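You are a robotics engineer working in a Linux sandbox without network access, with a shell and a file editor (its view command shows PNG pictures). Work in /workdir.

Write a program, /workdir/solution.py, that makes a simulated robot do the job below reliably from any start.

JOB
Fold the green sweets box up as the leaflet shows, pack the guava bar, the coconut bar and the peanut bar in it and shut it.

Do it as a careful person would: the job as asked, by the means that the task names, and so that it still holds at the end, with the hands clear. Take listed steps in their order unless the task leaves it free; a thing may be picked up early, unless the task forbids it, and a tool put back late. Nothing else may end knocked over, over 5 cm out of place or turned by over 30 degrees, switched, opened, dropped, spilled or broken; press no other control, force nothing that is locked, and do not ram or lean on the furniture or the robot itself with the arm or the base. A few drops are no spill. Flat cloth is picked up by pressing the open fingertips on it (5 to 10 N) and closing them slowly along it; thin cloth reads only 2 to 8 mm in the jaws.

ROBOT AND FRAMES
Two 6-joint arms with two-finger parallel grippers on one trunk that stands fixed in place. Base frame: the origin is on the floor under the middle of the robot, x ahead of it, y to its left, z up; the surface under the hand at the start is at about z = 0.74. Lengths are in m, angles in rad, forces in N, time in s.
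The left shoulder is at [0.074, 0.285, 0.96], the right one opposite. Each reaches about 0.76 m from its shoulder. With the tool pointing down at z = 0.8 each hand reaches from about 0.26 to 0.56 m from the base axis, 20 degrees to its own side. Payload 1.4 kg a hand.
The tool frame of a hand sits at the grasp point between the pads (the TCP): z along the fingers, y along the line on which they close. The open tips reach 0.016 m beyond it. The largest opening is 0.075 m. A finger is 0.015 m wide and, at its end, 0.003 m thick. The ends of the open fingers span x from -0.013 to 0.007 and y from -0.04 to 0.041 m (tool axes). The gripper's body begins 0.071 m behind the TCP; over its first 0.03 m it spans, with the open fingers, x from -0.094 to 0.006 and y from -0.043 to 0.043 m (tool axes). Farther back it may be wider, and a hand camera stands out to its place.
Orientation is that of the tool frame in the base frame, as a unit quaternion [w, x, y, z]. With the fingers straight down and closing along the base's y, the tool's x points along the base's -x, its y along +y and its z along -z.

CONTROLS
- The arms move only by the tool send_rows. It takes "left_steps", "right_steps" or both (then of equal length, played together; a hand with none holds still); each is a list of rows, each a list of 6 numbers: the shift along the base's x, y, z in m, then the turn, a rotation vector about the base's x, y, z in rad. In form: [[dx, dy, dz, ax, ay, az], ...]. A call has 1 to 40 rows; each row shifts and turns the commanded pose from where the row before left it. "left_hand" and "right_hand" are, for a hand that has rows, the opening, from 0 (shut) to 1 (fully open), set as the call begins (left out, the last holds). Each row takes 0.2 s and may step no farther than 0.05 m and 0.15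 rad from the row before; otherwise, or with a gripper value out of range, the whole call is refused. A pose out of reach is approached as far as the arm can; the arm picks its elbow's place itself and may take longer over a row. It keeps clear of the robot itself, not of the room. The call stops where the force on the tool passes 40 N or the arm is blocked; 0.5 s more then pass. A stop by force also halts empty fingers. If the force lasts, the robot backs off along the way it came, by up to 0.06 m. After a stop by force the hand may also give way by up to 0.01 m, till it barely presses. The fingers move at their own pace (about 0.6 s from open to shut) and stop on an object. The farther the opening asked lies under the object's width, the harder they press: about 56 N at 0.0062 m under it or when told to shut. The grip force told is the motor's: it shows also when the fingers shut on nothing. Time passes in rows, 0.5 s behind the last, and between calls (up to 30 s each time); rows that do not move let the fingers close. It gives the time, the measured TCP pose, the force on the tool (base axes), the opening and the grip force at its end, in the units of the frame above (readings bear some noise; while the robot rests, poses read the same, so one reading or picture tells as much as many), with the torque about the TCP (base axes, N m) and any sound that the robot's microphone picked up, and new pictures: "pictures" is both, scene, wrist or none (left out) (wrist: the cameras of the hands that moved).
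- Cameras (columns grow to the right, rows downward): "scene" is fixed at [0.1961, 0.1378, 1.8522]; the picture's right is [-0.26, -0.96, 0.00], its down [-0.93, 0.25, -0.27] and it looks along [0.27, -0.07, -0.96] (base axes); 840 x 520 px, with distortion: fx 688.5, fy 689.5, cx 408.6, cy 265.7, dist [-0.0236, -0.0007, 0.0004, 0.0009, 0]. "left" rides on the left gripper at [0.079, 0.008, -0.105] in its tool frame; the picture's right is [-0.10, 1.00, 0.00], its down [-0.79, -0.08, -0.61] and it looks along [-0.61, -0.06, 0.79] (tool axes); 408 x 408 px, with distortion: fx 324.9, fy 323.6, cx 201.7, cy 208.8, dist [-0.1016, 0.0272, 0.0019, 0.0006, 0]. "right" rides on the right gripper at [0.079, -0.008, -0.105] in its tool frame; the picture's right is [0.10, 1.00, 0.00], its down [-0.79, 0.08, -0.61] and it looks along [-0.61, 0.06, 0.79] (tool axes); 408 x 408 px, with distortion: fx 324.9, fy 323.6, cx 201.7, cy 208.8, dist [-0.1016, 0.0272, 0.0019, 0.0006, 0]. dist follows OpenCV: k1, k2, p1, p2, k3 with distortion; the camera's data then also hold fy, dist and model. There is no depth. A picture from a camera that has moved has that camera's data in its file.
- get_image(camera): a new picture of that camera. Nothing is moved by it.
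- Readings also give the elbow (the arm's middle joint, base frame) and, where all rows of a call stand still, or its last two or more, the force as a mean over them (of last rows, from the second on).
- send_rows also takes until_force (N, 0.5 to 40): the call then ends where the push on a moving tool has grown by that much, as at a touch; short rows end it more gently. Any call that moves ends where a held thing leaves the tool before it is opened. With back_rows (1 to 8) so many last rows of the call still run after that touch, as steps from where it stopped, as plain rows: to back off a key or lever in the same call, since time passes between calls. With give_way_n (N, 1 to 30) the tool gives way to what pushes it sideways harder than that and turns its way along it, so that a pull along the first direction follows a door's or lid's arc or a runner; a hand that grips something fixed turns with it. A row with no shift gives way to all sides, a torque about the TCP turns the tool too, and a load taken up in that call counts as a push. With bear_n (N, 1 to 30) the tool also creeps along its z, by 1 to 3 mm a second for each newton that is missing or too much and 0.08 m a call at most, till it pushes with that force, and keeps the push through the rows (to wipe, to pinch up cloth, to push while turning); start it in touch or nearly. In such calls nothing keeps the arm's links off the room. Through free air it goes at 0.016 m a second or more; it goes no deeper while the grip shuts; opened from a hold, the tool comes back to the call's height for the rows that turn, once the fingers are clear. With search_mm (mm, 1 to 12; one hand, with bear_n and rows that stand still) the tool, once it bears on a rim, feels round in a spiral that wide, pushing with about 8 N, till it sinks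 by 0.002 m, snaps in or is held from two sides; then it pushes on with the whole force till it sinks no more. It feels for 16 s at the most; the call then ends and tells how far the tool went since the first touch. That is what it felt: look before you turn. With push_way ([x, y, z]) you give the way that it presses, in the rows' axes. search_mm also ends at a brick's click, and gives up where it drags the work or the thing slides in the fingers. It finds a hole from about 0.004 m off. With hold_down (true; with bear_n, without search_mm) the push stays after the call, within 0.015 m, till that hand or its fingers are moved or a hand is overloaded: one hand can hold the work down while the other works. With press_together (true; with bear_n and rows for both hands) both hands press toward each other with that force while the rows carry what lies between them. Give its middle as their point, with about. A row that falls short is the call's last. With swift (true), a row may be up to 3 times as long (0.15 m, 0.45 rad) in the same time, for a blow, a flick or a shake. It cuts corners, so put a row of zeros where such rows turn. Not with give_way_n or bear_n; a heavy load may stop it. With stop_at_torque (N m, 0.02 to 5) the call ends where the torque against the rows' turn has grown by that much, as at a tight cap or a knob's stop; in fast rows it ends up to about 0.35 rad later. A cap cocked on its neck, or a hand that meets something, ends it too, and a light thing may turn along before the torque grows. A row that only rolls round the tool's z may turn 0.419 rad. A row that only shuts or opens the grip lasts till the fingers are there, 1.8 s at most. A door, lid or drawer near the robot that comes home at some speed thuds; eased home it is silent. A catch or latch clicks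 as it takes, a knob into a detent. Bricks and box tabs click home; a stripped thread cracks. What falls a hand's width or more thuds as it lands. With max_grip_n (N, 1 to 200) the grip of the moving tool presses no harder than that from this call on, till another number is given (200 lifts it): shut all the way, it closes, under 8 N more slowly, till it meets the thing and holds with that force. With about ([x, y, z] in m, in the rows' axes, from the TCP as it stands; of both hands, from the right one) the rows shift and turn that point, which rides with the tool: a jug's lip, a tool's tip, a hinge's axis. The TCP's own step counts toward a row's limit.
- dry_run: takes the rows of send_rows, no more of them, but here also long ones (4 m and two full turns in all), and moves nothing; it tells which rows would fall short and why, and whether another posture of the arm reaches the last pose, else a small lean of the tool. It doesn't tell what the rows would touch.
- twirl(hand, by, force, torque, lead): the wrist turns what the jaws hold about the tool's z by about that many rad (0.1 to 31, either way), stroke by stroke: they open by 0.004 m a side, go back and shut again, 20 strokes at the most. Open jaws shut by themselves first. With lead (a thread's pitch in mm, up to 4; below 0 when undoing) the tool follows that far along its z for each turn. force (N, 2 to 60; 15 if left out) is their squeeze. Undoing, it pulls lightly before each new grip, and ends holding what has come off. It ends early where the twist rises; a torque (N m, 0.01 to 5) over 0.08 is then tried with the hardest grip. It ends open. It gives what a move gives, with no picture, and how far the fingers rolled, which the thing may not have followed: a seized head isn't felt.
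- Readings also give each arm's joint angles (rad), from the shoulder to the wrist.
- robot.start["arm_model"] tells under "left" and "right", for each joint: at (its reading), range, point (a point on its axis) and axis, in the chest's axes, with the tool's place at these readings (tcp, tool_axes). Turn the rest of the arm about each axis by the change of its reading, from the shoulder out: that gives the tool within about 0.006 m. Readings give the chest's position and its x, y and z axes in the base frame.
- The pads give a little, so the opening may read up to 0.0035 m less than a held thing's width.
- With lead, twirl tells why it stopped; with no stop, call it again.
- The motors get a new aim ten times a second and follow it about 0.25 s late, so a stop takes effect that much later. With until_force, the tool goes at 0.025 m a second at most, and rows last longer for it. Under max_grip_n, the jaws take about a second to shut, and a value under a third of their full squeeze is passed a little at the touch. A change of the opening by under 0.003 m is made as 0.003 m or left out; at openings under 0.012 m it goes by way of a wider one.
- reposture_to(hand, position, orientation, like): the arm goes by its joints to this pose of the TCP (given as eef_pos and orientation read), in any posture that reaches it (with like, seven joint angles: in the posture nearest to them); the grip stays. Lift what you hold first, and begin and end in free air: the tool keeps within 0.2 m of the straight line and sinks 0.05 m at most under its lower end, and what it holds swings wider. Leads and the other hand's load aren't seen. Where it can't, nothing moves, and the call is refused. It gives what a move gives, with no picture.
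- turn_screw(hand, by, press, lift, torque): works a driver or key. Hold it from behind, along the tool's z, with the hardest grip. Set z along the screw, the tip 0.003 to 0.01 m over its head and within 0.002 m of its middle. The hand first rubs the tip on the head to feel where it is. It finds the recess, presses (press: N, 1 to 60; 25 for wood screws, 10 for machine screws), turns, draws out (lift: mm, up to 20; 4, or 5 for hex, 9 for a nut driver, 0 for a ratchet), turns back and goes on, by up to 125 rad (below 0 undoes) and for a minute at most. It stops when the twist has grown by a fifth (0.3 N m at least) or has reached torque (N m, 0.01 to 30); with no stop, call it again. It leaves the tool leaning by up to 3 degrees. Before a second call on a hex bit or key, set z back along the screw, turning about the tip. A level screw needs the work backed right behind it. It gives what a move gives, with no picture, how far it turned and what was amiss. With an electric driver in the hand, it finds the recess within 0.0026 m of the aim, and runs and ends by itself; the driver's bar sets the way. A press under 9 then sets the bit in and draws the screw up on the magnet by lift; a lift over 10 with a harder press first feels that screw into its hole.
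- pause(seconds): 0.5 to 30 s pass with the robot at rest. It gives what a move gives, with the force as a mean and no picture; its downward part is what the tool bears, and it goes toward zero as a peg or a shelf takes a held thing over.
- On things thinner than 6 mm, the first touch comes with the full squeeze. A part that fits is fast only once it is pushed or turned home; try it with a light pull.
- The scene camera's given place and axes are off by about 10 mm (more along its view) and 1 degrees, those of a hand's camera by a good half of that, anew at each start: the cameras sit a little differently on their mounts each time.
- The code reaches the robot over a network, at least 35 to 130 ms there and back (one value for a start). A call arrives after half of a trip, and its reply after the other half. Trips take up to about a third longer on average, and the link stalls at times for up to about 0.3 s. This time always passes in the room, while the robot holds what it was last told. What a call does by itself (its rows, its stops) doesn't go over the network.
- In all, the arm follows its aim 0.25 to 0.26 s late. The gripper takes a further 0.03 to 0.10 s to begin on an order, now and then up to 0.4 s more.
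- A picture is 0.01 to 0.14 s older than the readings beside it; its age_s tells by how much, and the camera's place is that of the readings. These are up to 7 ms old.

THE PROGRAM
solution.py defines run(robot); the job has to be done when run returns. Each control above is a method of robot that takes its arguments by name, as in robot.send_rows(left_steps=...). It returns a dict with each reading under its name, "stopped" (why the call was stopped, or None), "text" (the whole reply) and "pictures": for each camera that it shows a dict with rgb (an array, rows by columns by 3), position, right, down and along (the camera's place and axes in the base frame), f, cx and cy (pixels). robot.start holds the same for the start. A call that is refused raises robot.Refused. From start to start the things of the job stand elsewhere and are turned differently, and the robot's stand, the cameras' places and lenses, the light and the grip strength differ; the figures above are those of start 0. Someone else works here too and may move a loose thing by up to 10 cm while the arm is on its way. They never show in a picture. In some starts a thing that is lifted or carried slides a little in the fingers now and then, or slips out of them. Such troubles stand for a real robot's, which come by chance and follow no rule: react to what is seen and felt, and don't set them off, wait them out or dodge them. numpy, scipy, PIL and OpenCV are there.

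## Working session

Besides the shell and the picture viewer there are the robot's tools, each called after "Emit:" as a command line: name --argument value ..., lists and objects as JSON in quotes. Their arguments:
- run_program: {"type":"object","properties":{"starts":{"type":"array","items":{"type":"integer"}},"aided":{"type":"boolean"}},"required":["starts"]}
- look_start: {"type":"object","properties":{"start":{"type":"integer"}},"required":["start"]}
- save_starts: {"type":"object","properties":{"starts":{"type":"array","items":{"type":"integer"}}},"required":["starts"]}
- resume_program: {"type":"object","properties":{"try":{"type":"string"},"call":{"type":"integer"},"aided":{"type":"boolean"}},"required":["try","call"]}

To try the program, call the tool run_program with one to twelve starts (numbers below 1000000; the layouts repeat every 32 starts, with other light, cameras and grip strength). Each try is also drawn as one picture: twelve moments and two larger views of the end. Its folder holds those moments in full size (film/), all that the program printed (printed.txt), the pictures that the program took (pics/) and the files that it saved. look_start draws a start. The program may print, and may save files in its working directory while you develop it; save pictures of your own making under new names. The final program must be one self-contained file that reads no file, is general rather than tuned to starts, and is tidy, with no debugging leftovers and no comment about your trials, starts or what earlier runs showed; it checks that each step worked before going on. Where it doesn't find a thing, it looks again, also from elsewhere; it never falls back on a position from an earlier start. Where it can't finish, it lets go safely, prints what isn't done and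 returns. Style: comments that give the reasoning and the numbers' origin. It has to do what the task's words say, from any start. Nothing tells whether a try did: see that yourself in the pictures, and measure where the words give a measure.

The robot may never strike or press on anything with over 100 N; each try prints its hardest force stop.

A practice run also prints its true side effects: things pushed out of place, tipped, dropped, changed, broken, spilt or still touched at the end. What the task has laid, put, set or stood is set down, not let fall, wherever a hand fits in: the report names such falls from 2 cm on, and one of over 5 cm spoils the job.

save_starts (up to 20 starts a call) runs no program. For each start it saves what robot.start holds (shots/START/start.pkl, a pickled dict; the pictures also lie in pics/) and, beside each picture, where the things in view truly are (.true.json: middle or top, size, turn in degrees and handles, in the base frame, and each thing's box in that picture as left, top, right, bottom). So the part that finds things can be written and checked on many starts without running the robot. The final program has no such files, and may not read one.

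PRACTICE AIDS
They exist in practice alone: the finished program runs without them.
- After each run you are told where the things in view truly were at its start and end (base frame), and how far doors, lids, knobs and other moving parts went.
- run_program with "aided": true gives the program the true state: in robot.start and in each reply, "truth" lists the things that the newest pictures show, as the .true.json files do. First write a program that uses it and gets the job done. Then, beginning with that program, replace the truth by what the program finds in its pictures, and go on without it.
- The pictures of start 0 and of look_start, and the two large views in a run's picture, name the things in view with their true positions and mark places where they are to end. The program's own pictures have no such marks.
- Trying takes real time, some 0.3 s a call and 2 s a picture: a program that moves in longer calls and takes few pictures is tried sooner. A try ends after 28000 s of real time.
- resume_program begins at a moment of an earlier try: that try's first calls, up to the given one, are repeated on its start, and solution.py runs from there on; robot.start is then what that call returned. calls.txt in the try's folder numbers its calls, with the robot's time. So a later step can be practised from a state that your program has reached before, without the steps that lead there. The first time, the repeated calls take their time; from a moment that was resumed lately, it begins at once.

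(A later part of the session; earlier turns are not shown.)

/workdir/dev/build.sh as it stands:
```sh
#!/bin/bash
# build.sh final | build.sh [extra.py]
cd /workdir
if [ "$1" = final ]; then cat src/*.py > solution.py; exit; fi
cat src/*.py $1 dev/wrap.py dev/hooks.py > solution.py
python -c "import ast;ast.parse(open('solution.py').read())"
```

View /workdir/runs/082_start153/film.png

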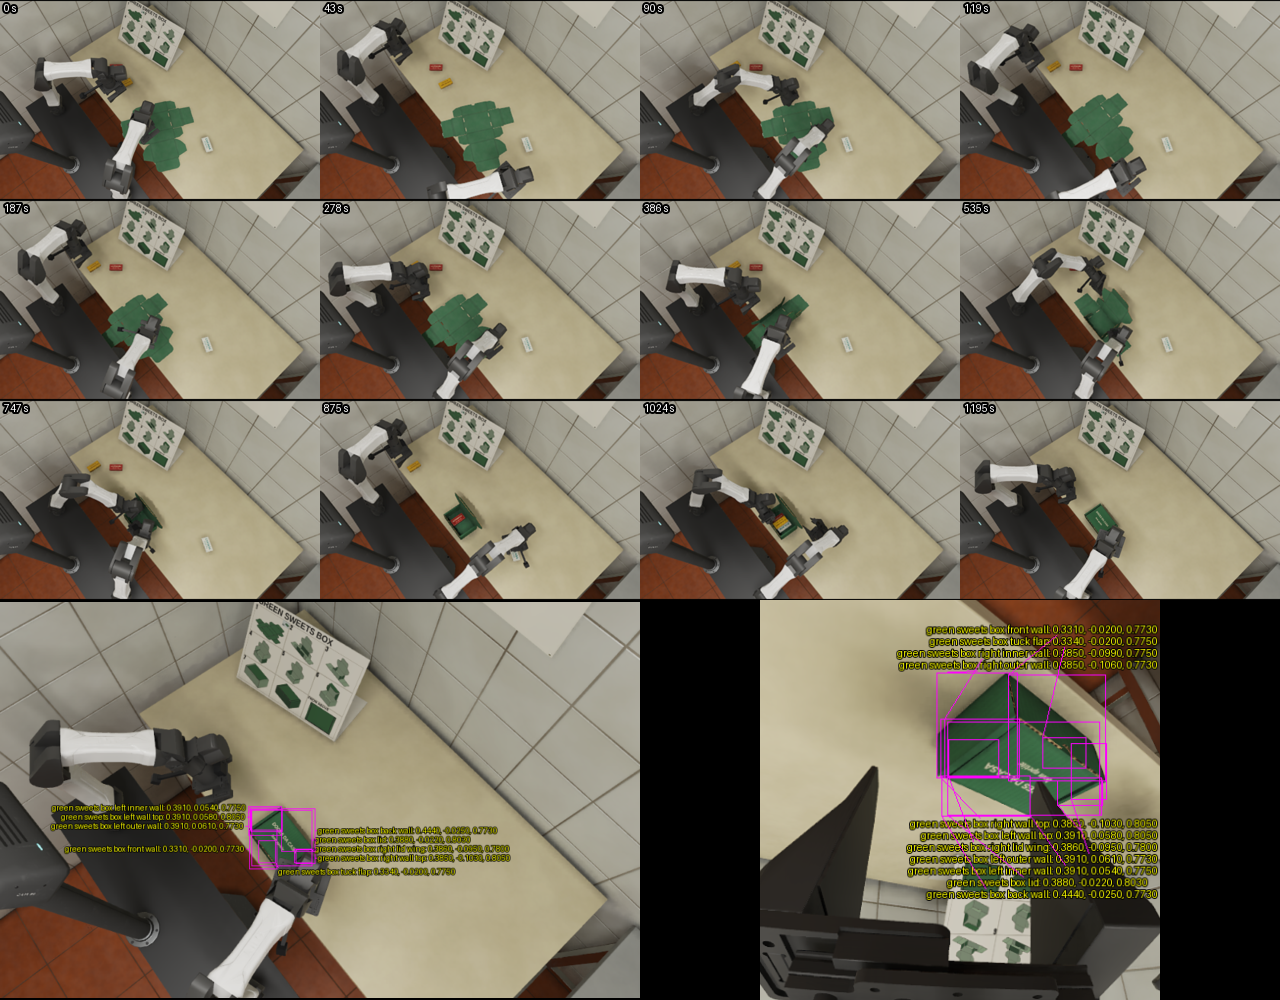

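```bash
cd /workdir; cp -r src bak/src_082; dev/build.sh final; wc -l solution.py; grep -n -i "truth\|open(\|pickle\|import " solution.py; head -14 solution.py; python -m pyflakes solution.py 2>&1 | head; python -c "import solution; print(solution.run)"; rm -rf __pycache__
```

```text
2001 solution.py
14:import re
15:from contextlib import suppress
16:from functools import cached_property
17:from typing import NamedTuple
19:import cv2
20:import numpy as np
21:from scipy import ndimage
22:from scipy.optimize import least_squares, minimize
23:from scipy.spatial.transform import Rotation
"""Fold the green sweets box up as its leaflet shows, pack the three bars in it, and shut it.

The leaflet's order: the front and back walls go up; their four ears go in; each side wall goes up, over
the ears and down inside till its tabs click into the floor; the lid's wings and tuck flap go in; the lid
goes down. The bars are packed while the box stands open.

The arms are soft and read their poses a few degrees wrong. So the flat blank, whose size is known, first
serves to calibrate them. From then on a model of the box, with all its creases, is fitted to the hand
cameras' pictures before and after each step, and a step is repeated till it is seen to be done.

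Lengths are in mm, forces in N and angles in degrees (the joints' in rad). z counts from the table's top.
"""

import re
python3.13: No module named pyflakes
<function run at 0x7f2d88fe74c0>
```

Emit:
run_program --starts '[200,201,202,203,204,205,206,207,208,209,210,211]'

```text
start 200: the program ran to its end; ended at 1254 s after 532 calls; force stops 0; side effects: none; picture: runs/083_start200/film.png
truly, at the start (base frame, m): green sweets box middle [0.317, -0.024, 0.741], turned -106.0 degrees; guava bar middle [0.271, 0.224, 0.748], turned 150.0 degrees; green sweets box inside top [0.321, -0.025, 0.743], turned -106.0 degrees; coconut bar middle [0.276, -0.314, 0.748], turned 89.0 degrees; peanut bar middle [0.473, 0.197, 0.748], turned -86.0 degrees; green sweets box left inner wall middle [0.367, 0.153, 0.741], turned to 0.0 degrees (shut 90.0, open 0.0); green sweets box right back ear middle [0.372, -0.149, 0.741], turned to 0.0 degrees (shut 90.0, open 0.0); green sweets box left wall top middle [0.357, 0.12, 0.741], turned to 0.0 degrees (shut 90.0, open 0.0); green sweets box right wall top middle [0.276, -0.168, 0.741], turned to 0.0 degrees (shut 90.0, open 0.0); green sweets box right outer wall middle [0.286, -0.135, 0.741], turned to -0.0 degrees (shut 90.0, open 0.0); green sweets box right inner wall middle [0.267, -0.201, 0.741], turned to 0.0 degrees (shut 90.0, open 0.0); green sweets box left outer wall middle [0.348, 0.087, 0.741], turned to -0.0 degrees (shut 90.0, open 0.0); green sweets box right lid wing middle [0.459, -0.163, 0.741], turned to 0.0 degrees (shut 90.0, open 0.0); green sweets box left front ear middle [0.262, 0.1, 0.741], turned to -0.0 degrees (shut 90.0, open 0.0); green sweets box back wall middle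 [0.402, -0.048, 0.741], turned to -0.0 degrees (shut 90.0, open 0.0); green sweets box left back ear middle [0.429, 0.054, 0.741], turned to 0.0 degrees (shut 90.0, open 0.0)
truly, at the end (base frame, m): green sweets box left wall top middle [0.42, 0.062, 0.805], turned to 81.0 degrees (shut 90.0, open 0.0); green sweets box right wall top middle [0.427, -0.098, 0.805], turned to 80.9 degrees (shut 90.0, open 0.0); green sweets box left outer wall middle [0.42, 0.066, 0.773], turned to 89.6 degrees (shut 90.0, open 0.0); green sweets box left lid wing middle [0.422, 0.055, 0.779], turned to 89.2 degrees (shut 90.0, open 0.0); green sweets box left inner wall middle [0.42, 0.059, 0.775], turned to 98.2 degrees (shut 90.0, open 0.0); green sweets box right outer wall middle [0.427, -0.101, 0.773], turned to 89.6 degrees (shut 90.0, open 0.0); green sweets box right lid wing middle [0.427, -0.09, 0.779], turned to 89.1 degrees (shut 90.0, open 0.0); green sweets box right inner wall middle [0.427, -0.094, 0.775], turned to 98.3 degrees (shut 90.0, open 0.0); green sweets box lid middle [0.424, -0.018, 0.802], turned to 91.3 degrees (shut 90.0, open 0.0); green sweets box front wall middle [0.367, -0.02, 0.773], turned to 89.3 degrees (shut 90.0, open 0.0); green sweets box tuck flap middle [0.37, -0.02, 0.772], turned to 88.3 degrees (shut 90.0, open 0.0); green sweets box back wall middle [0.479, -0.016, 0.773], turned to 91.1 degrees (shut 90.0, open 0.0); leaflet middle [0.718, 0.27, 0.873], turned -88.0 degrees
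truly, parts that move: green sweets box left inner wall turns from 90 (shut) to 0 (open) degrees: 0 at the start, -0.1 to 107.6 on the way, 98.2 at the end; green sweets box right back ear turns from 90 (shut) to 0 (open) degrees: 0 at the start, -18.4 to 160 on the way, 89.5 at the end; green sweets box left wall top turns from 90 (shut) to 0 (open) degrees: 0 at the start, 0 to 98.5 on the way, 81 at the end; green sweets box right wall top turns from 90 (shut) to 0 (open) degrees: 0 at the start, -0.1 to 99.1 on the way, 80.9 at the end; green sweets box right outer wall turns from 90 (shut) to 0 (open) degrees: -0 at the start, -9.2 to 90.4 on the way, 89.6 at the end; green sweets box right inner wall turns from 90 (shut) to 0 (open) degrees: 0 at the start, -0.1 to 110.4 on the way, 98.3 at the end; green sweets box left outer wall turns from 90 (shut) to 0 (open) degrees: -0 at the start, -0.1 to 90.4 on the way, 89.6 at the end; green sweets box right lid wing turns from 90 (shut) to 0 (open) degrees: 0 at the start, -1.5 to 167.1 on the way, 89.1 at the end
Trouble on the way to move the peanut bar aside: a hand was stopped on its way.
The box is folded, packed and shut.

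start 201: the program ran to its end; ended at 1102 s after 488 calls; force stops 0; side effects: none; picture: runs/083_start201/film.png
truly, at the start (base frame, m): green sweets box middle [0.437, -0.033, 0.741], turned 146.0 degrees; guava bar middle [0.425, 0.246, 0.748], turned -108.0 degrees; green sweets box inside top [0.435, -0.036, 0.743], turned 146.0 degrees; coconut bar middle [0.46, -0.382, 0.748], turned -145.0 degrees; peanut bar middle [0.55, 0.235, 0.748], turned 171.0 degrees; green sweets box lid middle [0.34, -0.178, 0.741], turned to -0.0 degrees (shut 90.0, open 0.0); green sweets box tuck flap middle [0.294, -0.247, 0.741], turned to -0.0 degrees (shut 90.0, open 0.0); green sweets box left lid wing middle [0.419, -0.231, 0.741], turned to 0.0 degrees (shut 90.0, open 0.0); green sweets box back wall middle [0.388, -0.106, 0.741], turned to -0.0 degrees (shut 90.0, open 0.0); green sweets box right lid wing middle [0.261, -0.125, 0.741], turned to 0.0 degrees (shut 90.0, open 0.0); green sweets box left back ear middle [0.476, -0.163, 0.741], turned to 0.0 degrees (shut 90.0, open 0.0); green sweets box right back ear middle [0.302, -0.047, 0.741], turned to -0.0 degrees (shut 90.0, open 0.0); green sweets box left outer wall middle [0.533, -0.097, 0.741], turned to -0.0 degrees (shut 90.0, open 0.0); green sweets box right outer wall middle [0.342, 0.031, 0.741], turned to -0.0 degrees (shut 90.0, open 0.0); green sweets box left wall top middle [0.562, -0.116, 0.741], turned to 0.0 degrees (shut 90.0, open 0.0); green sweets box right wall top middle [0.313, 0.05, 0.741], turned to -0.0 degrees (shut 90.0, open 0.0)
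truly, at the end (base frame, m): green sweets box right wall top middle [0.4, -0.102, 0.805], turned to 80.4 degrees (shut 90.0, open 0.0); green sweets box left wall top middle [0.407, 0.058, 0.805], turned to 80.3 degrees (shut 90.0, open 0.0); green sweets box right outer wall middle [0.4, -0.106, 0.773], turned to 89.6 degrees (shut 90.0, open 0.0); green sweets box left outer wall middle [0.407, 0.061, 0.773], turned to 89.6 degrees (shut 90.0, open 0.0); green sweets box right lid wing middle [0.402, -0.095, 0.779], turned to 89.1 degrees (shut 90.0, open 0.0); green sweets box left lid wing middle [0.407, 0.05, 0.779], turned to 89.1 degrees (shut 90.0, open 0.0); green sweets box right inner wall middle [0.401, -0.098, 0.775], turned to 98.8 degrees (shut 90.0, open 0.0); green sweets box left inner wall middle [0.407, 0.054, 0.775], turned to 98.9 degrees (shut 90.0, open 0.0); green sweets box lid middle [0.404, -0.022, 0.802], turned to 91.2 degrees (shut 90.0, open 0.0); green sweets box front wall middle [0.347, -0.02, 0.773], turned to 89.2 degrees (shut 90.0, open 0.0); green sweets box tuck flap middle [0.35, -0.02, 0.772], turned to 88.4 degrees (shut 90.0, open 0.0); green sweets box back wall middle [0.459, -0.024, 0.773], turned to 91.1 degrees (shut 90.0, open 0.0)
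truly, parts that move: green sweets box lid turns from 90 (shut) to 0 (open) degrees: -0 at the start, -12 to 91.3 on the way, 91.2 at the end; green sweets box tuck flap turns from 90 (shut) to 0 (open) degrees: -0 at the start, -0 to 135.1 on the way, 88.4 at the end; green sweets box left lid wing turns from 90 (shut) to 0 (open) degrees: 0 at the start, 0 to 167.1 on the way, 89.1 at the end; green sweets box back wall turns from 90 (shut) to 0 (open) degrees: -0 at the start, -0.1 to 142.9 on the way, 91.1 at the end; green sweets box right lid wing turns from 90 (shut) to 0 (open) degrees: 0 at the start, -1.4 to 166.8 on the way, 89.1 at the end; green sweets box left back ear turns from 90 (shut) to 0 (open) degrees: 0 at the start, -13.9 to 162.1 on the way, 89.5 at the end; green sweets box right back ear turns from 90 (shut) to 0 (open) degrees: -0 at the start, -13.9 to 158.7 on the way, 89.5 at the end; green sweets box left outer wall turns from 90 (shut) to 0 (open) degrees: -0 at the start, -0.1 to 90.4 on the way, 89.6 at the end
The box is folded, packed and shut.

start 202: the program ran to its end; ended at 1177 s after 524 calls; force stops 0; side effects: none; picture: runs/083_start202/film.png
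truly, at the start (base frame, m): green sweets box middle [0.439, -0.082, 0.741], turned -175.0 degrees; guava bar middle [0.326, 0.276, 0.748], turned 139.0 degrees; green sweets box inside top [0.439, -0.086, 0.743], turned -175.0 degrees; coconut bar middle [0.326, -0.363, 0.748], turned -125.0 degrees; peanut bar middle [0.458, 0.11, 0.748], turned 64.0 degrees; green sweets box right back ear middle [0.341, -0.177, 0.741], turned to 0.0 degrees (shut 90.0, open 0.0); green sweets box right lid wing middle [0.358, -0.264, 0.741], turned to 0.0 degrees (shut 90.0, open 0.0); green sweets box right outer wall middle [0.324, -0.092, 0.741], turned to -0.0 degrees (shut 90.0, open 0.0); green sweets box back wall middle [0.446, -0.17, 0.741], turned to -0.0 degrees (shut 90.0, open 0.0); green sweets box right wall top middle [0.29, -0.095, 0.741], turned to -0.0 degrees (shut 90.0, open 0.0); green sweets box lid middle [0.453, -0.256, 0.741], turned to -0.0 degrees (shut 90.0, open 0.0); green sweets box right inner wall middle [0.255, -0.098, 0.741], turned to -0.0 degrees (shut 90.0, open 0.0); green sweets box tuck flap middle [0.46, -0.339, 0.741], turned to -0.0 degrees (shut 90.0, open 0.0); green sweets box right front ear middle [0.327, -0.005, 0.741], turned to -0.0 degrees (shut 90.0, open 0.0); green sweets box left lid wing middle [0.548, -0.249, 0.741], turned to 0.0 degrees (shut 90.0, open 0.0); green sweets box left back ear middle [0.551, -0.16, 0.741], turned to 0.0 degrees (shut 90.0, open 0.0)
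truly, at the end (base frame, m): guava bar middle [0.407, 0.01, 0.751], turned 180.0 degrees; coconut bar middle [0.402, -0.047, 0.751], turned 1.0 degrees; peanut bar middle [0.405, -0.021, 0.768], turned 1.0 degrees; green sweets box left wall top middle [0.405, 0.063, 0.805], turned to 80.5 degrees (shut 90.0, open 0.0); green sweets box right wall top middle [0.409, -0.098, 0.805], turned to 80.7 degrees (shut 90.0, open 0.0); green sweets box left lid wing middle [0.403, 0.055, 0.79], turned to 88.8 degrees (shut 90.0, open 0.0); green sweets box right lid wing middle [0.406, -0.09, 0.79], turned to 90.1 degrees (shut 90.0, open 0.0); green sweets box left outer wall middle [0.405, 0.066, 0.773], turned to 89.6 degrees (shut 90.0, open 0.0); green sweets box left inner wall middle [0.406, 0.059, 0.775], turned to 98.8 degrees (shut 90.0, open 0.0); green sweets box right outer wall middle [0.409, -0.101, 0.773], turned to 89.6 degrees (shut 90.0, open 0.0); green sweets box right inner wall middle [0.408, -0.094, 0.775], turned to 98.6 degrees (shut 90.0, open 0.0); green sweets box tuck flap middle [0.354, -0.019, 0.793], turned to 97.7 degrees (shut 90.0, open 0.0); green sweets box lid middle [0.408, -0.017, 0.813], turned to 80.5 degrees (shut 90.0, open 0.0); green sweets box front wall middle [0.35, -0.019, 0.773], turned to 89.3 degrees (shut 90.0, open 0.0); green sweets box back wall middle [0.463, -0.016, 0.773], turned to 91.0 degrees (shut 90.0, open 0.0)
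truly, parts that move: green sweets box right back ear turns from 90 (shut) to 0 (open) degrees: 0 at the start, -21.7 to 159.8 on the way, 89.5 at the end; green sweets box right lid wing turns from 90 (shut) to 0 (open) degrees: 0 at the start, 0 to 168.8 on the way, 90.1 at the end; green sweets box right outer wall turns from 90 (shut) to 0 (open) degrees: -0 at the start, -0.1 to 90.4 on the way, 89.6 at the end; green sweets box back wall turns from 90 (shut) to 0 (open) degrees: -0 at the start, -0.2 to 145.9 on the way, 91 at the end; green sweets box right wall top turns from 90 (shut) to 0 (open) degrees: -0 at the start, -0.1 to 99 on the way, 80.7 at the end; green sweets box lid turns from 90 (shut) to 0 (open) degrees: -0 at the start, -13.3 to 91.4 on the way, 80.5 at the end; green sweets box right inner wall turns from 90 (shut) to 0 (open) degrees: -0 at the start, -0 to 109.8 on the way, 98.6 at the end; green sweets box tuck flap turns from 90 (shut) to 0 (open) degrees: -0 at the start, -0 to 135 on the way, 97.7 at the end
Trouble on the way to move the coconut bar aside: the coconut bar is not where it was.
The box is folded, packed and shut.

start 203: the program ran to its end; ended at 1326 s after 600 calls; force stops 0; side effects: none; picture: runs/083_start203/film.png
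truly, at the start (base frame, m): green sweets box middle [0.488, -0.057, 0.741], turned -48.0 degrees; guava bar middle [0.657, 0.295, 0.748], turned -75.0 degrees; green sweets box inside top [0.491, -0.055, 0.743], turned -48.0 degrees; coconut bar middle [0.39, -0.316, 0.748], turned 95.0 degrees; peanut bar middle [0.467, 0.297, 0.748], turned -136.0 degrees; green sweets box left inner wall middle [0.364, 0.078, 0.741], turned to 0.0 degrees (shut 90.0, open 0.0); green sweets box left front ear middle [0.353, -0.039, 0.741], turned to -0.0 degrees (shut 90.0, open 0.0); green sweets box left wall top middle [0.387, 0.053, 0.741], turned to 0.0 degrees (shut 90.0, open 0.0); green sweets box front wall middle [0.423, -0.117, 0.741], turned to 0.0 degrees (shut 90.0, open 0.0); green sweets box left outer wall middle [0.41, 0.027, 0.741], turned to -0.0 degrees (shut 90.0, open 0.0); green sweets box left back ear middle [0.481, 0.078, 0.741], turned to 0.0 degrees (shut 90.0, open 0.0); green sweets box right front ear middle [0.495, -0.193, 0.741], turned to -0.0 degrees (shut 90.0, open 0.0); green sweets box left lid wing middle [0.552, 0.131, 0.741], turned to 0.0 degrees (shut 90.0, open 0.0); green sweets box right outer wall middle [0.565, -0.142, 0.741], turned to -0.0 degrees (shut 90.0, open 0.0); green sweets box back wall middle [0.553, 0.002, 0.741], turned to -0.0 degrees (shut 90.0, open 0.0); green sweets box right wall top middle [0.589, -0.168, 0.741], turned to 0.0 degrees (shut 90.0, open 0.0)
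truly, at the end (base frame, m): green sweets box right wall top middle [0.405, -0.099, 0.805], turned to 81.2 degrees (shut 90.0, open 0.0); green sweets box left wall top middle [0.413, 0.062, 0.805], turned to 80.3 degrees (shut 90.0, open 0.0); green sweets box right outer wall middle [0.405, -0.102, 0.773], turned to 89.6 degrees (shut 90.0, open 0.0); green sweets box right lid wing middle [0.407, -0.091, 0.779], turned to 89.1 degrees (shut 90.0, open 0.0); green sweets box right inner wall middle [0.405, -0.095, 0.775], turned to 98.1 degrees (shut 90.0, open 0.0); green sweets box left outer wall middle [0.413, 0.065, 0.773], turned to 89.6 degrees (shut 90.0, open 0.0); green sweets box left lid wing middle [0.413, 0.054, 0.779], turned to 89.1 degrees (shut 90.0, open 0.0); green sweets box left inner wall middle [0.412, 0.058, 0.775], turned to 98.9 degrees (shut 90.0, open 0.0); green sweets box lid middle [0.409, -0.018, 0.802], turned to 91.3 degrees (shut 90.0, open 0.0); green sweets box front wall middle [0.352, -0.016, 0.773], turned to 89.3 degrees (shut 90.0, open 0.0); green sweets box tuck flap middle [0.355, -0.016, 0.772], turned to 88.3 degrees (shut 90.0, open 0.0); green sweets box back wall middle [0.465, -0.021, 0.773], turned to 91.1 degrees (shut 90.0, open 0.0)
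truly, parts that move: green sweets box left inner wall turns from 90 (shut) to 0 (open) degrees: 0 at the start, 0 to 107.7 on the way, 98.9 at the end; green sweets box left front ear turns from 90 (shut) to 0 (open) degrees: -0 at the start, -36.6 to 172 on the way, 89.5 at the end; green sweets box left wall top turns from 90 (shut) to 0 (open) degrees: 0 at the start, 0 to 99.2 on the way, 80.3 at the end; green sweets box front wall turns from 90 (shut) to 0 (open) degrees: 0 at the start, 0 to 150.5 on the way, 89.3 at the end; green sweets box left outer wall turns from 90 (shut) to 0 (open) degrees: -0 at the start, -0.1 to 90.4 on the way, 89.6 at the end; green sweets box left back ear turns from 90 (shut) to 0 (open) degrees: 0 at the start, -19 to 163.8 on the way, 89.5 at the end; green sweets box right front ear turns from 90 (shut) to 0 (open) degrees: -0 at the start, -36.6 to 172 on the way, 89.5 at the end; green sweets box left lid wing turns from 90 (shut) to 0 (open) degrees: 0 at the start, 0 to 166 on the way, 89.1 at the end
Trouble on the way to move the peanut bar aside: the peanut bar is not where it was.
Trouble on the way to pack the peanut bar: a hand was stopped on its way.
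The box is folded, packed and shut.

start 204: the program ran to its end; ended at 1308 s after 567 calls; force stops 0; side effects: none; picture: runs/083_start204/film.png
truly, at the start (base frame, m): green sweets box middle [0.492, -0.058, 0.741], turned -134.0 degrees; guava bar middle [0.314, 0.075, 0.748], turned 107.0 degrees; green sweets box inside top [0.495, -0.061, 0.743], turned -134.0 degrees; coconut bar middle [0.399, -0.419, 0.748], turned 130.0 degrees; peanut bar middle [0.434, 0.284, 0.748], turned -124.0 degrees; green sweets box right front ear middle [0.357, -0.074, 0.741], turned to -0.0 degrees (shut 90.0, open 0.0); green sweets box right inner wall middle [0.365, -0.191, 0.741], turned to 0.0 degrees (shut 90.0, open 0.0); green sweets box right wall top middle [0.389, -0.166, 0.741], turned to 0.0 degrees (shut 90.0, open 0.0); green sweets box right outer wall middle [0.413, -0.141, 0.741], turned to -0.0 degrees (shut 90.0, open 0.0); green sweets box front wall middle [0.429, 0.003, 0.741], turned to 0.0 degrees (shut 90.0, open 0.0); green sweets box right back ear middle [0.482, -0.194, 0.741], turned to 0.0 degrees (shut 90.0, open 0.0); green sweets box back wall middle [0.556, -0.119, 0.741], turned to -0.0 degrees (shut 90.0, open 0.0); green sweets box left front ear middle [0.502, 0.078, 0.741], turned to -0.0 degrees (shut 90.0, open 0.0); green sweets box right lid wing middle [0.553, -0.248, 0.741], turned to 0.0 degrees (shut 90.0, open 0.0); green sweets box left outer wall middle [0.571, 0.025, 0.741], turned to -0.0 degrees (shut 90.0, open 0.0); green sweets box lid middle [0.618, -0.178, 0.741], turned to -0.0 degrees (shut 90.0, open 0.0)
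truly, at the end (base frame, m): green sweets box left wall top middle [0.42, 0.058, 0.805], turned to 81.0 degrees (shut 90.0, open 0.0); green sweets box right wall top middle [0.432, -0.102, 0.805], turned to 81.2 degrees (shut 90.0, open 0.0); green sweets box left outer wall middle [0.419, 0.061, 0.773], turned to 89.6 degrees (shut 90.0, open 0.0); green sweets box left lid wing middle [0.421, 0.05, 0.779], turned to 89.1 degrees (shut 90.0, open 0.0); green sweets box left inner wall middle [0.42, 0.054, 0.775], turned to 98.2 degrees (shut 90.0, open 0.0); green sweets box right outer wall middle [0.433, -0.105, 0.773], turned to 89.6 degrees (shut 90.0, open 0.0); green sweets box right lid wing middle [0.433, -0.094, 0.779], turned to 89.1 degrees (shut 90.0, open 0.0); green sweets box right inner wall middle [0.432, -0.098, 0.775], turned to 98.0 degrees (shut 90.0, open 0.0); green sweets box lid middle [0.426, -0.022, 0.802], turned to 91.3 degrees (shut 90.0, open 0.0); green sweets box front wall middle [0.369, -0.026, 0.773], turned to 89.3 degrees (shut 90.0, open 0.0); green sweets box tuck flap middle [0.372, -0.026, 0.772], turned to 88.3 degrees (shut 90.0, open 0.0); green sweets box back wall middle [0.482, -0.017, 0.773], turned to 91.1 degrees (shut 90.0, open 0.0)
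truly, parts that move: green sweets box right front ear turns from 90 (shut) to 0 (open) degrees: -0 at the start, -34.5 to 172 on the way, 89.6 at the end; green sweets box right inner wall turns from 90 (shut) to 0 (open) degrees: 0 at the start, -0.1 to 108.9 on the way, 98 at the end; green sweets box right wall top turns from 90 (shut) to 0 (open) degrees: 0 at the start, -0.1 to 99.2 on the way, 81.2 at the end; green sweets box right outer wall turns from 90 (shut) to 0 (open) degrees: -0 at the start, -7.9 to 90.4 on the way, 89.6 at the end; green sweets box front wall turns from 90 (shut) to 0 (open) degrees: 0 at the start, 0 to 150 on the way, 89.3 at the end; green sweets box right back ear turns from 90 (shut) to 0 (open) degrees: 0 at the start, -21.5 to 154.3 on the way, 89.5 at the end; green sweets box back wall turns from 90 (shut) to 0 (open) degrees: -0 at the start, -0.1 to 145.8 on the way, 91.1 at the end; green sweets box left front ear turns from 90 (shut) to 0 (open) degrees: -0 at the start, -34.5 to 172 on the way, 89.5 at the end
Trouble on the way to move the guava bar aside: a hand was stopped on its way.
Trouble on the way to move the guava bar aside: a hand was stopped on its way.
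The box is folded, packed and shut.

start 205: the program ran to its end; ended at 1166 s after 511 calls; force stops 0; side effects: none; picture: runs/083_start205/film.png
truly, at the start (base frame, m): green sweets box middle [0.436, 0.035, 0.741], turned -11.0 degrees; guava bar middle [0.327, 0.295, 0.748], turned 75.0 degrees; green sweets box inside top [0.437, 0.039, 0.743], turned -11.0 degrees; coconut bar middle [0.404, -0.253, 0.748], turned -81.0 degrees; peanut bar middle [0.503, 0.389, 0.748], turned 114.0 degrees; green sweets box left lid wing middle [0.377, 0.225, 0.741], turned to 0.0 degrees (shut 90.0, open 0.0); green sweets box left back ear middle [0.35, 0.141, 0.741], turned to 0.0 degrees (shut 90.0, open 0.0); green sweets box lid middle [0.47, 0.206, 0.741], turned to -0.0 degrees (shut 90.0, open 0.0); green sweets box left front ear middle [0.316, -0.029, 0.741], turned to -0.0 degrees (shut 90.0, open 0.0); green sweets box back wall middle [0.453, 0.122, 0.741], turned to -0.0 degrees (shut 90.0, open 0.0); green sweets box tuck flap middle [0.486, 0.287, 0.741], turned to -0.0 degrees (shut 90.0, open 0.0); green sweets box left outer wall middle [0.323, 0.057, 0.741], turned to -0.0 degrees (shut 90.0, open 0.0); green sweets box left wall top middle [0.289, 0.064, 0.741], turned to -0.0 degrees (shut 90.0, open 0.0); green sweets box left inner wall middle [0.256, 0.071, 0.741], turned to -0.0 degrees (shut 90.0, open 0.0); green sweets box front wall middle [0.419, -0.051, 0.741], turned to 0.0 degrees (shut 90.0, open 0.0); green sweets box right lid wing middle [0.564, 0.188, 0.741], turned to 0.0 degrees (shut 90.0, open 0.0)
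truly, at the end (base frame, m): green sweets box left wall top middle [0.406, 0.065, 0.805], turned to 81.0 degrees (shut 90.0, open 0.0); green sweets box right wall top middle [0.405, -0.096, 0.805], turned to 80.7 degrees (shut 90.0, open 0.0); green sweets box left outer wall middle [0.406, 0.068, 0.773], turned to 89.6 degrees (shut 90.0, open 0.0); green sweets box left lid wing middle [0.407, 0.057, 0.779], turned to 89.1 degrees (shut 90.0, open 0.0); green sweets box left inner wall middle [0.406, 0.061, 0.775], turned to 98.3 degrees (shut 90.0, open 0.0); green sweets box right outer wall middle [0.405, -0.099, 0.773], turned to 89.6 degrees (shut 90.0, open 0.0); green sweets box right lid wing middle [0.407, -0.088, 0.779], turned to 89.1 degrees (shut 90.0, open 0.0); green sweets box right inner wall middle [0.406, -0.092, 0.775], turned to 98.6 degrees (shut 90.0, open 0.0); green sweets box lid middle [0.406, -0.016, 0.802], turned to 91.3 degrees (shut 90.0, open 0.0); green sweets box front wall middle [0.349, -0.015, 0.773], turned to 89.3 degrees (shut 90.0, open 0.0); green sweets box tuck flap middle [0.352, -0.015, 0.772], turned to 88.3 degrees (shut 90.0, open 0.0); green sweets box back wall middle [0.462, -0.016, 0.773], turned to 91.1 degrees (shut 90.0, open 0.0)
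truly, parts that move: green sweets box left lid wing turns from 90 (shut) to 0 (open) degrees: 0 at the start, 0 to 167.5 on the way, 89.1 at the end; green sweets box left back ear turns from 90 (shut) to 0 (open) degrees: 0 at the start, -21 to 161.4 on the way, 89.5 at the end; green sweets box lid turns from 90 (shut) to 0 (open) degrees: -0 at the start, -11.8 to 91.3 on the way, 91.3 at the end; green sweets box left front ear turns from 90 (shut) to 0 (open) degrees: -0 at the start, -31.4 to 172 on the way, 89.5 at the end; green sweets box back wall turns from 90 (shut) to 0 (open) degrees: -0 at the start, -0.2 to 145.6 on the way, 91.1 at the end; green sweets box tuck flap turns from 90 (shut) to 0 (open) degrees: -0 at the start, -0 to 134.7 on the way, 88.3 at the end; green sweets box left outer wall turns from 90 (shut) to 0 (open) degrees: -0 at the start, -0.1 to 90.4 on the way, 89.6 at the end; green sweets box left wall top turns from 90 (shut) to 0 (open) degrees: -0 at the start, -0.1 to 99.2 on the way, 81 at the end
The box is folded, packed and shut.

start 206: the program ran to its end; ended at 1210 s after 535 calls; force stops 0; side effects: none; picture: runs/083_start206/film.png
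truly, at the start (base frame, m): green sweets box middle [0.419, -0.032, 0.741], turned -101.0 degrees; guava bar middle [0.322, 0.165, 0.748], turned -11.0 degrees; green sweets box inside top [0.422, -0.033, 0.743], turned -101.0 degrees; coconut bar middle [0.444, -0.407, 0.748], turned 122.0 degrees; peanut bar middle [0.597, 0.099, 0.748], turned -7.0 degrees; green sweets box left front ear middle [0.353, 0.087, 0.741], turned to -0.0 degrees (shut 90.0, open 0.0); green sweets box right front ear middle [0.314, -0.12, 0.741], turned to -0.0 degrees (shut 90.0, open 0.0); green sweets box front wall middle [0.332, -0.016, 0.741], turned to 0.0 degrees (shut 90.0, open 0.0); green sweets box right inner wall middle [0.385, -0.213, 0.741], turned to 0.0 degrees (shut 90.0, open 0.0); green sweets box right wall top middle [0.391, -0.18, 0.741], turned to 0.0 degrees (shut 90.0, open 0.0); green sweets box right outer wall middle [0.397, -0.146, 0.741], turned to -0.0 degrees (shut 90.0, open 0.0); green sweets box left outer wall middle [0.44, 0.081, 0.741], turned to -0.0 degrees (shut 90.0, open 0.0); green sweets box left wall top middle [0.446, 0.115, 0.741], turned to 0.0 degrees (shut 90.0, open 0.0); green sweets box left inner wall middle [0.452, 0.149, 0.741], turned to 0.0 degrees (shut 90.0, open 0.0); green sweets box right back ear middle [0.484, -0.152, 0.741], turned to 0.0 degrees (shut 90.0, open 0.0); green sweets box left back ear middle [0.523, 0.055, 0.741], turned to 0.0 degrees (shut 90.0, open 0.0)
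truly, at the end (base frame, m): green sweets box middle [0.405, -0.01, 0.741], turned -90.0 degrees; green sweets box left wall top middle [0.404, 0.07, 0.805], turned to 80.9 degrees (shut 90.0, open 0.0); green sweets box right wall top middle [0.406, -0.09, 0.805], turned to 80.5 degrees (shut 90.0, open 0.0); green sweets box left outer wall middle [0.404, 0.073, 0.773], turned to 89.6 degrees (shut 90.0, open 0.0); green sweets box left lid wing middle [0.405, 0.062, 0.779], turned to 89.1 degrees (shut 90.0, open 0.0); green sweets box left inner wall middle [0.404, 0.066, 0.775], turned to 98.4 degrees (shut 90.0, open 0.0); green sweets box right outer wall middle [0.406, -0.094, 0.773], turned to 89.6 degrees (shut 90.0, open 0.0); green sweets box right lid wing middle [0.407, -0.082, 0.779], turned to 89.1 degrees (shut 90.0, open 0.0); green sweets box right inner wall middle [0.406, -0.086, 0.775], turned to 98.8 degrees (shut 90.0, open 0.0); green sweets box lid middle [0.405, -0.01, 0.802], turned to 91.3 degrees (shut 90.0, open 0.0); green sweets box front wall middle [0.348, -0.01, 0.773], turned to 89.3 degrees (shut 90.0, open 0.0); green sweets box tuck flap middle [0.351, -0.01, 0.772], turned to 88.3 degrees (shut 90.0, open 0.0); green sweets box back wall middle [0.461, -0.01, 0.773], turned to 91.1 degrees (shut 90.0, open 0.0)
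truly, parts that move: green sweets box left front ear turns from 90 (shut) to 0 (open) degrees: -0 at the start, -52.4 to 172 on the way, 89.5 at the end; green sweets box right front ear turns from 90 (shut) to 0 (open) degrees: -0 at the start, -52.4 to 172 on the way, 89.5 at the end; green sweets box front wall turns from 90 (shut) to 0 (open) degrees: 0 at the start, 0 to 154.9 on the way, 89.3 at the end; green sweets box right inner wall turns from 90 (shut) to 0 (open) degrees: 0 at the start, -0.1 to 111.6 on the way, 98.8 at the end; green sweets box right wall top turns from 90 (shut) to 0 (open) degrees: 0 at the start, -0.1 to 99.2 on the way, 80.5 at the end; green sweets box right outer wall turns from 90 (shut) to 0 (open) degrees: -0 at the start, -0.1 to 90.5 on the way, 89.6 at the end; green sweets box left outer wall turns from 90 (shut) to 0 (open) degrees: -0 at the start, -0.1 to 90.4 on the way, 89.6 at the end; green sweets box left wall top turns from 90 (shut) to 0 (open) degrees: 0 at the start, 0 to 99.2 on the way, 80.9 at the end
Trouble on the way to pack the peanut bar: a hand was stopped on its way.
The box is folded, packed and shut.

start 207: the program ran to its end; ended at 1126 s after 503 calls; force stops 0; side effects: none; picture: runs/083_start207/film.png
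truly, at the start (base frame, m): green sweets box middle [0.458, -0.019, 0.741], turned -160.0 degrees; guava bar middle [0.429, 0.255, 0.748], turned -56.0 degrees; green sweets box inside top [0.459, -0.022, 0.743], turned -160.0 degrees; coconut bar middle [0.465, -0.351, 0.748], turned -177.0 degrees; peanut bar middle [0.536, 0.236, 0.748], turned -78.0 degrees; green sweets box front wall middle [0.427, 0.064, 0.741], turned to 0.0 degrees (shut 90.0, open 0.0); green sweets box right inner wall middle [0.285, -0.083, 0.741], turned to -0.0 degrees (shut 90.0, open 0.0); green sweets box right wall top middle [0.317, -0.071, 0.741], turned to -0.0 degrees (shut 90.0, open 0.0); green sweets box right front ear middle [0.329, 0.026, 0.741], turned to -0.0 degrees (shut 90.0, open 0.0); green sweets box right outer wall middle [0.35, -0.059, 0.741], turned to -0.0 degrees (shut 90.0, open 0.0); green sweets box left front ear middle [0.526, 0.099, 0.741], turned to -0.0 degrees (shut 90.0, open 0.0); green sweets box right back ear middle [0.39, -0.136, 0.741], turned to 0.0 degrees (shut 90.0, open 0.0); green sweets box right lid wing middle [0.429, -0.216, 0.741], turned to 0.0 degrees (shut 90.0, open 0.0); green sweets box back wall middle [0.489, -0.101, 0.741], turned to -0.0 degrees (shut 90.0, open 0.0); green sweets box left outer wall middle [0.566, 0.021, 0.741], turned to -0.0 degrees (shut 90.0, open 0.0); green sweets box left wall top middle [0.598, 0.034, 0.741], turned to 0.0 degrees (shut 90.0, open 0.0)
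truly, at the end (base frame, m): green sweets box right wall top middle [0.39, -0.097, 0.805], turned to 80.7 degrees (shut 90.0, open 0.0); green sweets box left wall top middle [0.393, 0.064, 0.805], turned to 80.6 degrees (shut 90.0, open 0.0); green sweets box right outer wall middle [0.39, -0.1, 0.773], turned to 89.6 degrees (shut 90.0, open 0.0); green sweets box right lid wing middle [0.391, -0.089, 0.779], turned to 89.3 degrees (shut 90.0, open 0.0); green sweets box right inner wall middle [0.39, -0.093, 0.775], turned to 98.6 degrees (shut 90.0, open 0.0); green sweets box left outer wall middle [0.394, 0.067, 0.773], turned to 89.6 degrees (shut 90.0, open 0.0); green sweets box left lid wing middle [0.394, 0.056, 0.779], turned to 89.1 degrees (shut 90.0, open 0.0); green sweets box left inner wall middle [0.393, 0.06, 0.775], turned to 98.6 degrees (shut 90.0, open 0.0); green sweets box lid middle [0.392, -0.016, 0.802], turned to 91.2 degrees (shut 90.0, open 0.0); green sweets box front wall middle [0.335, -0.015, 0.773], turned to 89.2 degrees (shut 90.0, open 0.0); green sweets box tuck flap middle [0.338, -0.015, 0.772], turned to 88.3 degrees (shut 90.0, open 0.0); green sweets box back wall middle [0.447, -0.018, 0.773], turned to 91.2 degrees (shut 90.0, open 0.0)
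truly, parts that move: green sweets box front wall turns from 90 (shut) to 0 (open) degrees: 0 at the start, 0 to 151.6 on the way, 89.2 at the end; green sweets box right inner wall turns from 90 (shut) to 0 (open) degrees: -0 at the start, -0 to 111.6 on the way, 98.6 at the end; green sweets box right wall top turns from 90 (shut) to 0 (open) degrees: -0 at the start, -0 to 99.1 on the way, 80.7 at the end; green sweets box right front ear turns from 90 (shut) to 0 (open) degrees: -0 at the start, -40.8 to 172 on the way, 89.5 at the end; green sweets box right outer wall turns from 90 (shut) to 0 (open) degrees: -0 at the start, -1.3 to 90.4 on the way, 89.6 at the end; green sweets box left front ear turns from 90 (shut) to 0 (open) degrees: -0 at the start, -40.8 to 172 on the way, 89.5 at the end; green sweets box right back ear turns from 90 (shut) to 0 (open) degrees: 0 at the start, -21.2 to 155.7 on the way, 89.5 at the end; green sweets box right lid wing turns from 90 (shut) to 0 (open) degrees: 0 at the start, -1.4 to 167.2 on the way, 89.3 at the end
The box is folded, packed and shut.

start 208: the program ran to its end; ended at 1143 s after 523 calls; force stops 0; side effects: none; picture: runs/083_start208/film.png
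truly, at the start (base frame, m): green sweets box middle [0.439, 0.009, 0.741], turned 156.0 degrees; guava bar middle [0.392, 0.406, 0.748], turned 40.0 degrees; green sweets box inside top [0.438, 0.005, 0.743], turned 156.0 degrees; coconut bar middle [0.436, -0.365, 0.748], turned 33.0 degrees; peanut bar middle [0.416, 0.276, 0.748], turned -117.0 degrees; green sweets box right inner wall middle [0.271, 0.082, 0.741], turned to 0.0 degrees (shut 90.0, open 0.0); green sweets box right front ear middle [0.378, 0.13, 0.741], turned to -0.0 degrees (shut 90.0, open 0.0); green sweets box right wall top middle [0.302, 0.069, 0.741], turned to 0.0 degrees (shut 90.0, open 0.0); green sweets box right outer wall middle [0.334, 0.055, 0.741], turned to -0.0 degrees (shut 90.0, open 0.0); green sweets box front wall middle [0.474, 0.089, 0.741], turned to 0.0 degrees (shut 90.0, open 0.0); green sweets box right back ear middle [0.309, -0.029, 0.741], turned to 0.0 degrees (shut 90.0, open 0.0); green sweets box tuck flap middle [0.337, -0.227, 0.741], turned to -0.0 degrees (shut 90.0, open 0.0); green sweets box back wall middle [0.404, -0.072, 0.741], turned to -0.0 degrees (shut 90.0, open 0.0); green sweets box left lid wing middle [0.457, -0.189, 0.741], turned to 0.0 degrees (shut 90.0, open 0.0); green sweets box right lid wing middle [0.282, -0.113, 0.741], turned to 0.0 degrees (shut 90.0, open 0.0); green sweets box lid middle [0.37, -0.151, 0.741], turned to -0.0 degrees (shut 90.0, open 0.0)
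truly, at the end (base frame, m): green sweets box middle [0.385, -0.034, 0.741], turned -92.0 degrees; green sweets box right wall top middle [0.383, -0.115, 0.805], turned to 80.9 degrees (shut 90.0, open 0.0); green sweets box left wall top middle [0.387, 0.046, 0.805], turned to 80.5 degrees (shut 90.0, open 0.0); green sweets box right outer wall middle [0.382, -0.118, 0.773], turned to 89.6 degrees (shut 90.0, open 0.0); green sweets box right lid wing middle [0.384, -0.107, 0.779], turned to 89.1 degrees (shut 90.0, open 0.0); green sweets box right inner wall middle [0.383, -0.111, 0.775], turned to 98.4 degrees (shut 90.0, open 0.0); green sweets box left outer wall middle [0.387, 0.049, 0.773], turned to 89.6 degrees (shut 90.0, open 0.0); green sweets box left lid wing middle [0.388, 0.038, 0.779], turned to 89.1 degrees (shut 90.0, open 0.0); green sweets box left inner wall middle [0.387, 0.042, 0.775], turned to 98.8 degrees (shut 90.0, open 0.0); green sweets box lid middle [0.385, -0.034, 0.802], turned to 91.3 degrees (shut 90.0, open 0.0); green sweets box front wall middle [0.328, -0.033, 0.773], turned to 89.3 degrees (shut 90.0, open 0.0); green sweets box tuck flap middle [0.331, -0.033, 0.772], turned to 88.2 degrees (shut 90.0, open 0.0); green sweets box back wall middle [0.441, -0.036, 0.773], turned to 91.0 degrees (shut 90.0, open 0.0); leaflet middle [0.707, 0.296, 0.873], turned -91.0 degrees
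truly, parts that move: green sweets box right inner wall turns from 90 (shut) to 0 (open) degrees: 0 at the start, -0.1 to 111.6 on the way, 98.4 at the end; green sweets box right front ear turns from 90 (shut) to 0 (open) degrees: -0 at the start, -29.9 to 172 on the way, 89.5 at the end; green sweets box right wall top turns from 90 (shut) to 0 (open) degrees: 0 at the start, -0.1 to 99.1 on the way, 80.9 at the end; green sweets box right outer wall turns from 90 (shut) to 0 (open) degrees: -0 at the start, -0.1 to 90.5 on the way, 89.6 at the end; green sweets box front wall turns from 90 (shut) to 0 (open) degrees: 0 at the start, 0 to 148.9 on the way, 89.3 at the end; green sweets box right back ear turns from 90 (shut) to 0 (open) degrees: 0 at the start, -25.7 to 161.7 on the way, 89.5 at the end; green sweets box tuck flap turns from 90 (shut) to 0 (open) degrees: -0 at the start, -0 to 132.6 on the way, 88.2 at the end; green sweets box back wall turns from 90 (shut) to 0 (open) degrees: -0 at the start, -0.1 to 147.3 on the way, 91 at the end
The box is folded, packed and shut.

start 209: the program ran to its end; ended at 1178 s after 507 calls; force stops 0; side effects: none; picture: runs/083_start209/film.png
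truly, at the start (base frame, m): green sweets box middle [0.395, -0.019, 0.741], turned -77.0 degrees; guava bar middle [0.415, 0.344, 0.748], turned -132.0 degrees; green sweets box inside top [0.399, -0.018, 0.743], turned -77.0 degrees; coconut bar middle [0.385, -0.31, 0.748], turned 76.0 degrees; peanut bar middle [0.527, 0.275, 0.748], turned -89.0 degrees; green sweets box right front ear middle [0.335, -0.141, 0.741], turned to -0.0 degrees (shut 90.0, open 0.0); green sweets box front wall middle [0.31, -0.039, 0.741], turned to 0.0 degrees (shut 90.0, open 0.0); green sweets box right outer wall middle [0.421, -0.131, 0.741], turned to -0.0 degrees (shut 90.0, open 0.0); green sweets box right wall top middle [0.429, -0.165, 0.741], turned to 0.0 degrees (shut 90.0, open 0.0); green sweets box right inner wall middle [0.437, -0.199, 0.741], turned to 0.0 degrees (shut 90.0, open 0.0); green sweets box left front ear middle [0.287, 0.063, 0.741], turned to -0.0 degrees (shut 90.0, open 0.0); green sweets box right back ear middle [0.503, -0.102, 0.741], turned to 0.0 degrees (shut 90.0, open 0.0); green sweets box back wall middle [0.481, 0.001, 0.741], turned to -0.0 degrees (shut 90.0, open 0.0); green sweets box left outer wall middle [0.369, 0.093, 0.741], turned to -0.0 degrees (shut 90.0, open 0.0); green sweets box left wall top middle [0.361, 0.127, 0.741], turned to 0.0 degrees (shut 90.0, open 0.0); green sweets box left back ear middle [0.456, 0.103, 0.741], turned to 0.0 degrees (shut 90.0, open 0.0)
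truly, at the end (base frame, m): green sweets box left wall top middle [0.4, 0.062, 0.805], turned to 81.4 degrees (shut 90.0, open 0.0); green sweets box right wall top middle [0.4, -0.099, 0.805], turned to 80.9 degrees (shut 90.0, open 0.0); green sweets box left outer wall middle [0.4, 0.065, 0.773], turned to 89.6 degrees (shut 90.0, open 0.0); green sweets box left lid wing middle [0.401, 0.054, 0.779], turned to 89.1 degrees (shut 90.0, open 0.0); green sweets box left inner wall middle [0.4, 0.058, 0.775], turned to 97.9 degrees (shut 90.0, open 0.0); green sweets box right outer wall middle [0.4, -0.102, 0.773], turned to 89.6 degrees (shut 90.0, open 0.0); green sweets box right lid wing middle [0.401, -0.091, 0.779], turned to 89.1 degrees (shut 90.0, open 0.0); green sweets box right inner wall middle [0.4, -0.095, 0.775], turned to 98.4 degrees (shut 90.0, open 0.0); green sweets box lid middle [0.4, -0.019, 0.802], turned to 91.2 degrees (shut 90.0, open 0.0); green sweets box front wall middle [0.343, -0.019, 0.773], turned to 89.2 degrees (shut 90.0, open 0.0); green sweets box tuck flap middle [0.346, -0.019, 0.772], turned to 88.4 degrees (shut 90.0, open 0.0); green sweets box back wall middle [0.456, -0.018, 0.773], turned to 91.2 degrees (shut 90.0, open 0.0)
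truly, parts that move: green sweets box right front ear turns from 90 (shut) to 0 (open) degrees: -0 at the start, -58.3 to 172 on the way, 89.5 at the end; green sweets box front wall turns from 90 (shut) to 0 (open) degrees: 0 at the start, 0 to 156.6 on the way, 89.2 at the end; green sweets box right outer wall turns from 90 (shut) to 0 (open) degrees: -0 at the start, -0.1 to 90.5 on the way, 89.6 at the end; green sweets box right wall top turns from 90 (shut) to 0 (open) degrees: 0 at the start, 0 to 99.1 on the way, 80.9 at the end; green sweets box right inner wall turns from 90 (shut) to 0 (open) degrees: 0 at the start, -0.1 to 109.3 on the way, 98.4 at the end; green sweets box left front ear turns from 90 (shut) to 0 (open) degrees: -0 at the start, -58.3 to 172 on the way, 89.5 at the end; green sweets box right back ear turns from 90 (shut) to 0 (open) degrees: 0 at the start, -20.9 to 160.1 on the way, 89.5 at the end; green sweets box back wall turns from 90 (shut) to 0 (open) degrees: -0 at the start, -0.2 to 145.6 on the way, 91.2 at the end
The box is folded, packed and shut.

start 210: the program ran to its end; ended at 932 s after 310 calls; force stops 1, the hardest at 40 N; side effects: none; picture: runs/083_start210/film.png
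truly, at the start (base frame, m): green sweets box middle [0.484, 0.058, 0.741], turned -156.0 degrees; guava bar middle [0.495, 0.383, 0.748], turned -170.0 degrees; green sweets box inside top [0.486, 0.054, 0.743], turned -156.0 degrees; coconut bar middle [0.433, -0.299, 0.748], turned -72.0 degrees; peanut bar middle [0.459, 0.253, 0.748], turned -132.0 degrees; green sweets box right inner wall middle [0.316, -0.018, 0.741], turned to 0.0 degrees (shut 90.0, open 0.0); green sweets box right wall top middle [0.348, -0.004, 0.741], turned to 0.0 degrees (shut 90.0, open 0.0); green sweets box right outer wall middle [0.379, 0.01, 0.741], turned to -0.0 degrees (shut 90.0, open 0.0); green sweets box right back ear middle [0.424, -0.065, 0.741], turned to 0.0 degrees (shut 90.0, open 0.0); green sweets box right front ear middle [0.353, 0.093, 0.741], turned to -0.0 degrees (shut 90.0, open 0.0); green sweets box right lid wing middle [0.469, -0.141, 0.741], turned to 0.0 degrees (shut 90.0, open 0.0); green sweets box back wall middle [0.52, -0.023, 0.741], turned to -0.0 degrees (shut 90.0, open 0.0); green sweets box front wall middle [0.448, 0.137, 0.741], turned to 0.0 degrees (shut 90.0, open 0.0); green sweets box lid middle [0.556, -0.101, 0.741], turned to -0.0 degrees (shut 90.0, open 0.0); green sweets box tuck flap middle [0.59, -0.177, 0.741], turned to -0.0 degrees (shut 90.0, open 0.0); green sweets box left back ear middle [0.615, 0.022, 0.741], turned to 0.0 degrees (shut 90.0, open 0.0)
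truly, at the end (base frame, m): green sweets box middle [0.26, -0.424, 0.799], turned -69.0 degrees; guava bar middle [0.495, 0.383, 0.748], turned -170.0 degrees; peanut bar middle [0.355, 0.444, 0.748], turned -178.0 degrees; green sweets box front wall middle [0.262, -0.419, 0.864], turned to 87.8 degrees (shut 90.0, open 0.0); green sweets box right front ear middle [0.302, -0.491, 0.847], turned to 89.3 degrees (shut 90.0, open 0.0); green sweets box right inner wall middle [0.347, -0.487, 0.832], turned to 60.7 degrees (shut 90.0, open 0.0); green sweets box left front ear middle [0.245, -0.345, 0.837], turned to 97.0 degrees (shut 90.0, open 0.0); green sweets box right wall top middle [0.348, -0.519, 0.829], turned to 52.5 degrees (shut 90.0, open 0.0); green sweets box right outer wall middle [0.318, -0.512, 0.816], turned to 50.9 degrees (shut 90.0, open 0.0); green sweets box right back ear middle [0.336, -0.484, 0.784], turned to 86.6 degrees (shut 90.0, open 0.0); green sweets box lid middle [0.391, -0.375, 0.77], turned to -1.0 degrees (shut 90.0, open 0.0); green sweets box back wall middle [0.313, -0.407, 0.754], turned to 76.1 degrees (shut 90.0, open 0.0); green sweets box left back ear middle [0.275, -0.327, 0.772], turned to 74.1 degrees (shut 90.0, open 0.0); green sweets box left outer wall middle [0.219, -0.317, 0.792], turned to 1.0 degrees (shut 90.0, open 0.0); green sweets box right lid wing middle [0.426, -0.464, 0.776], turned to -1.2 degrees (shut 90.0, open 0.0); green sweets box tuck flap middle [0.464, -0.345, 0.792], turned to 17.4 degrees (shut 90.0, open 0.0)
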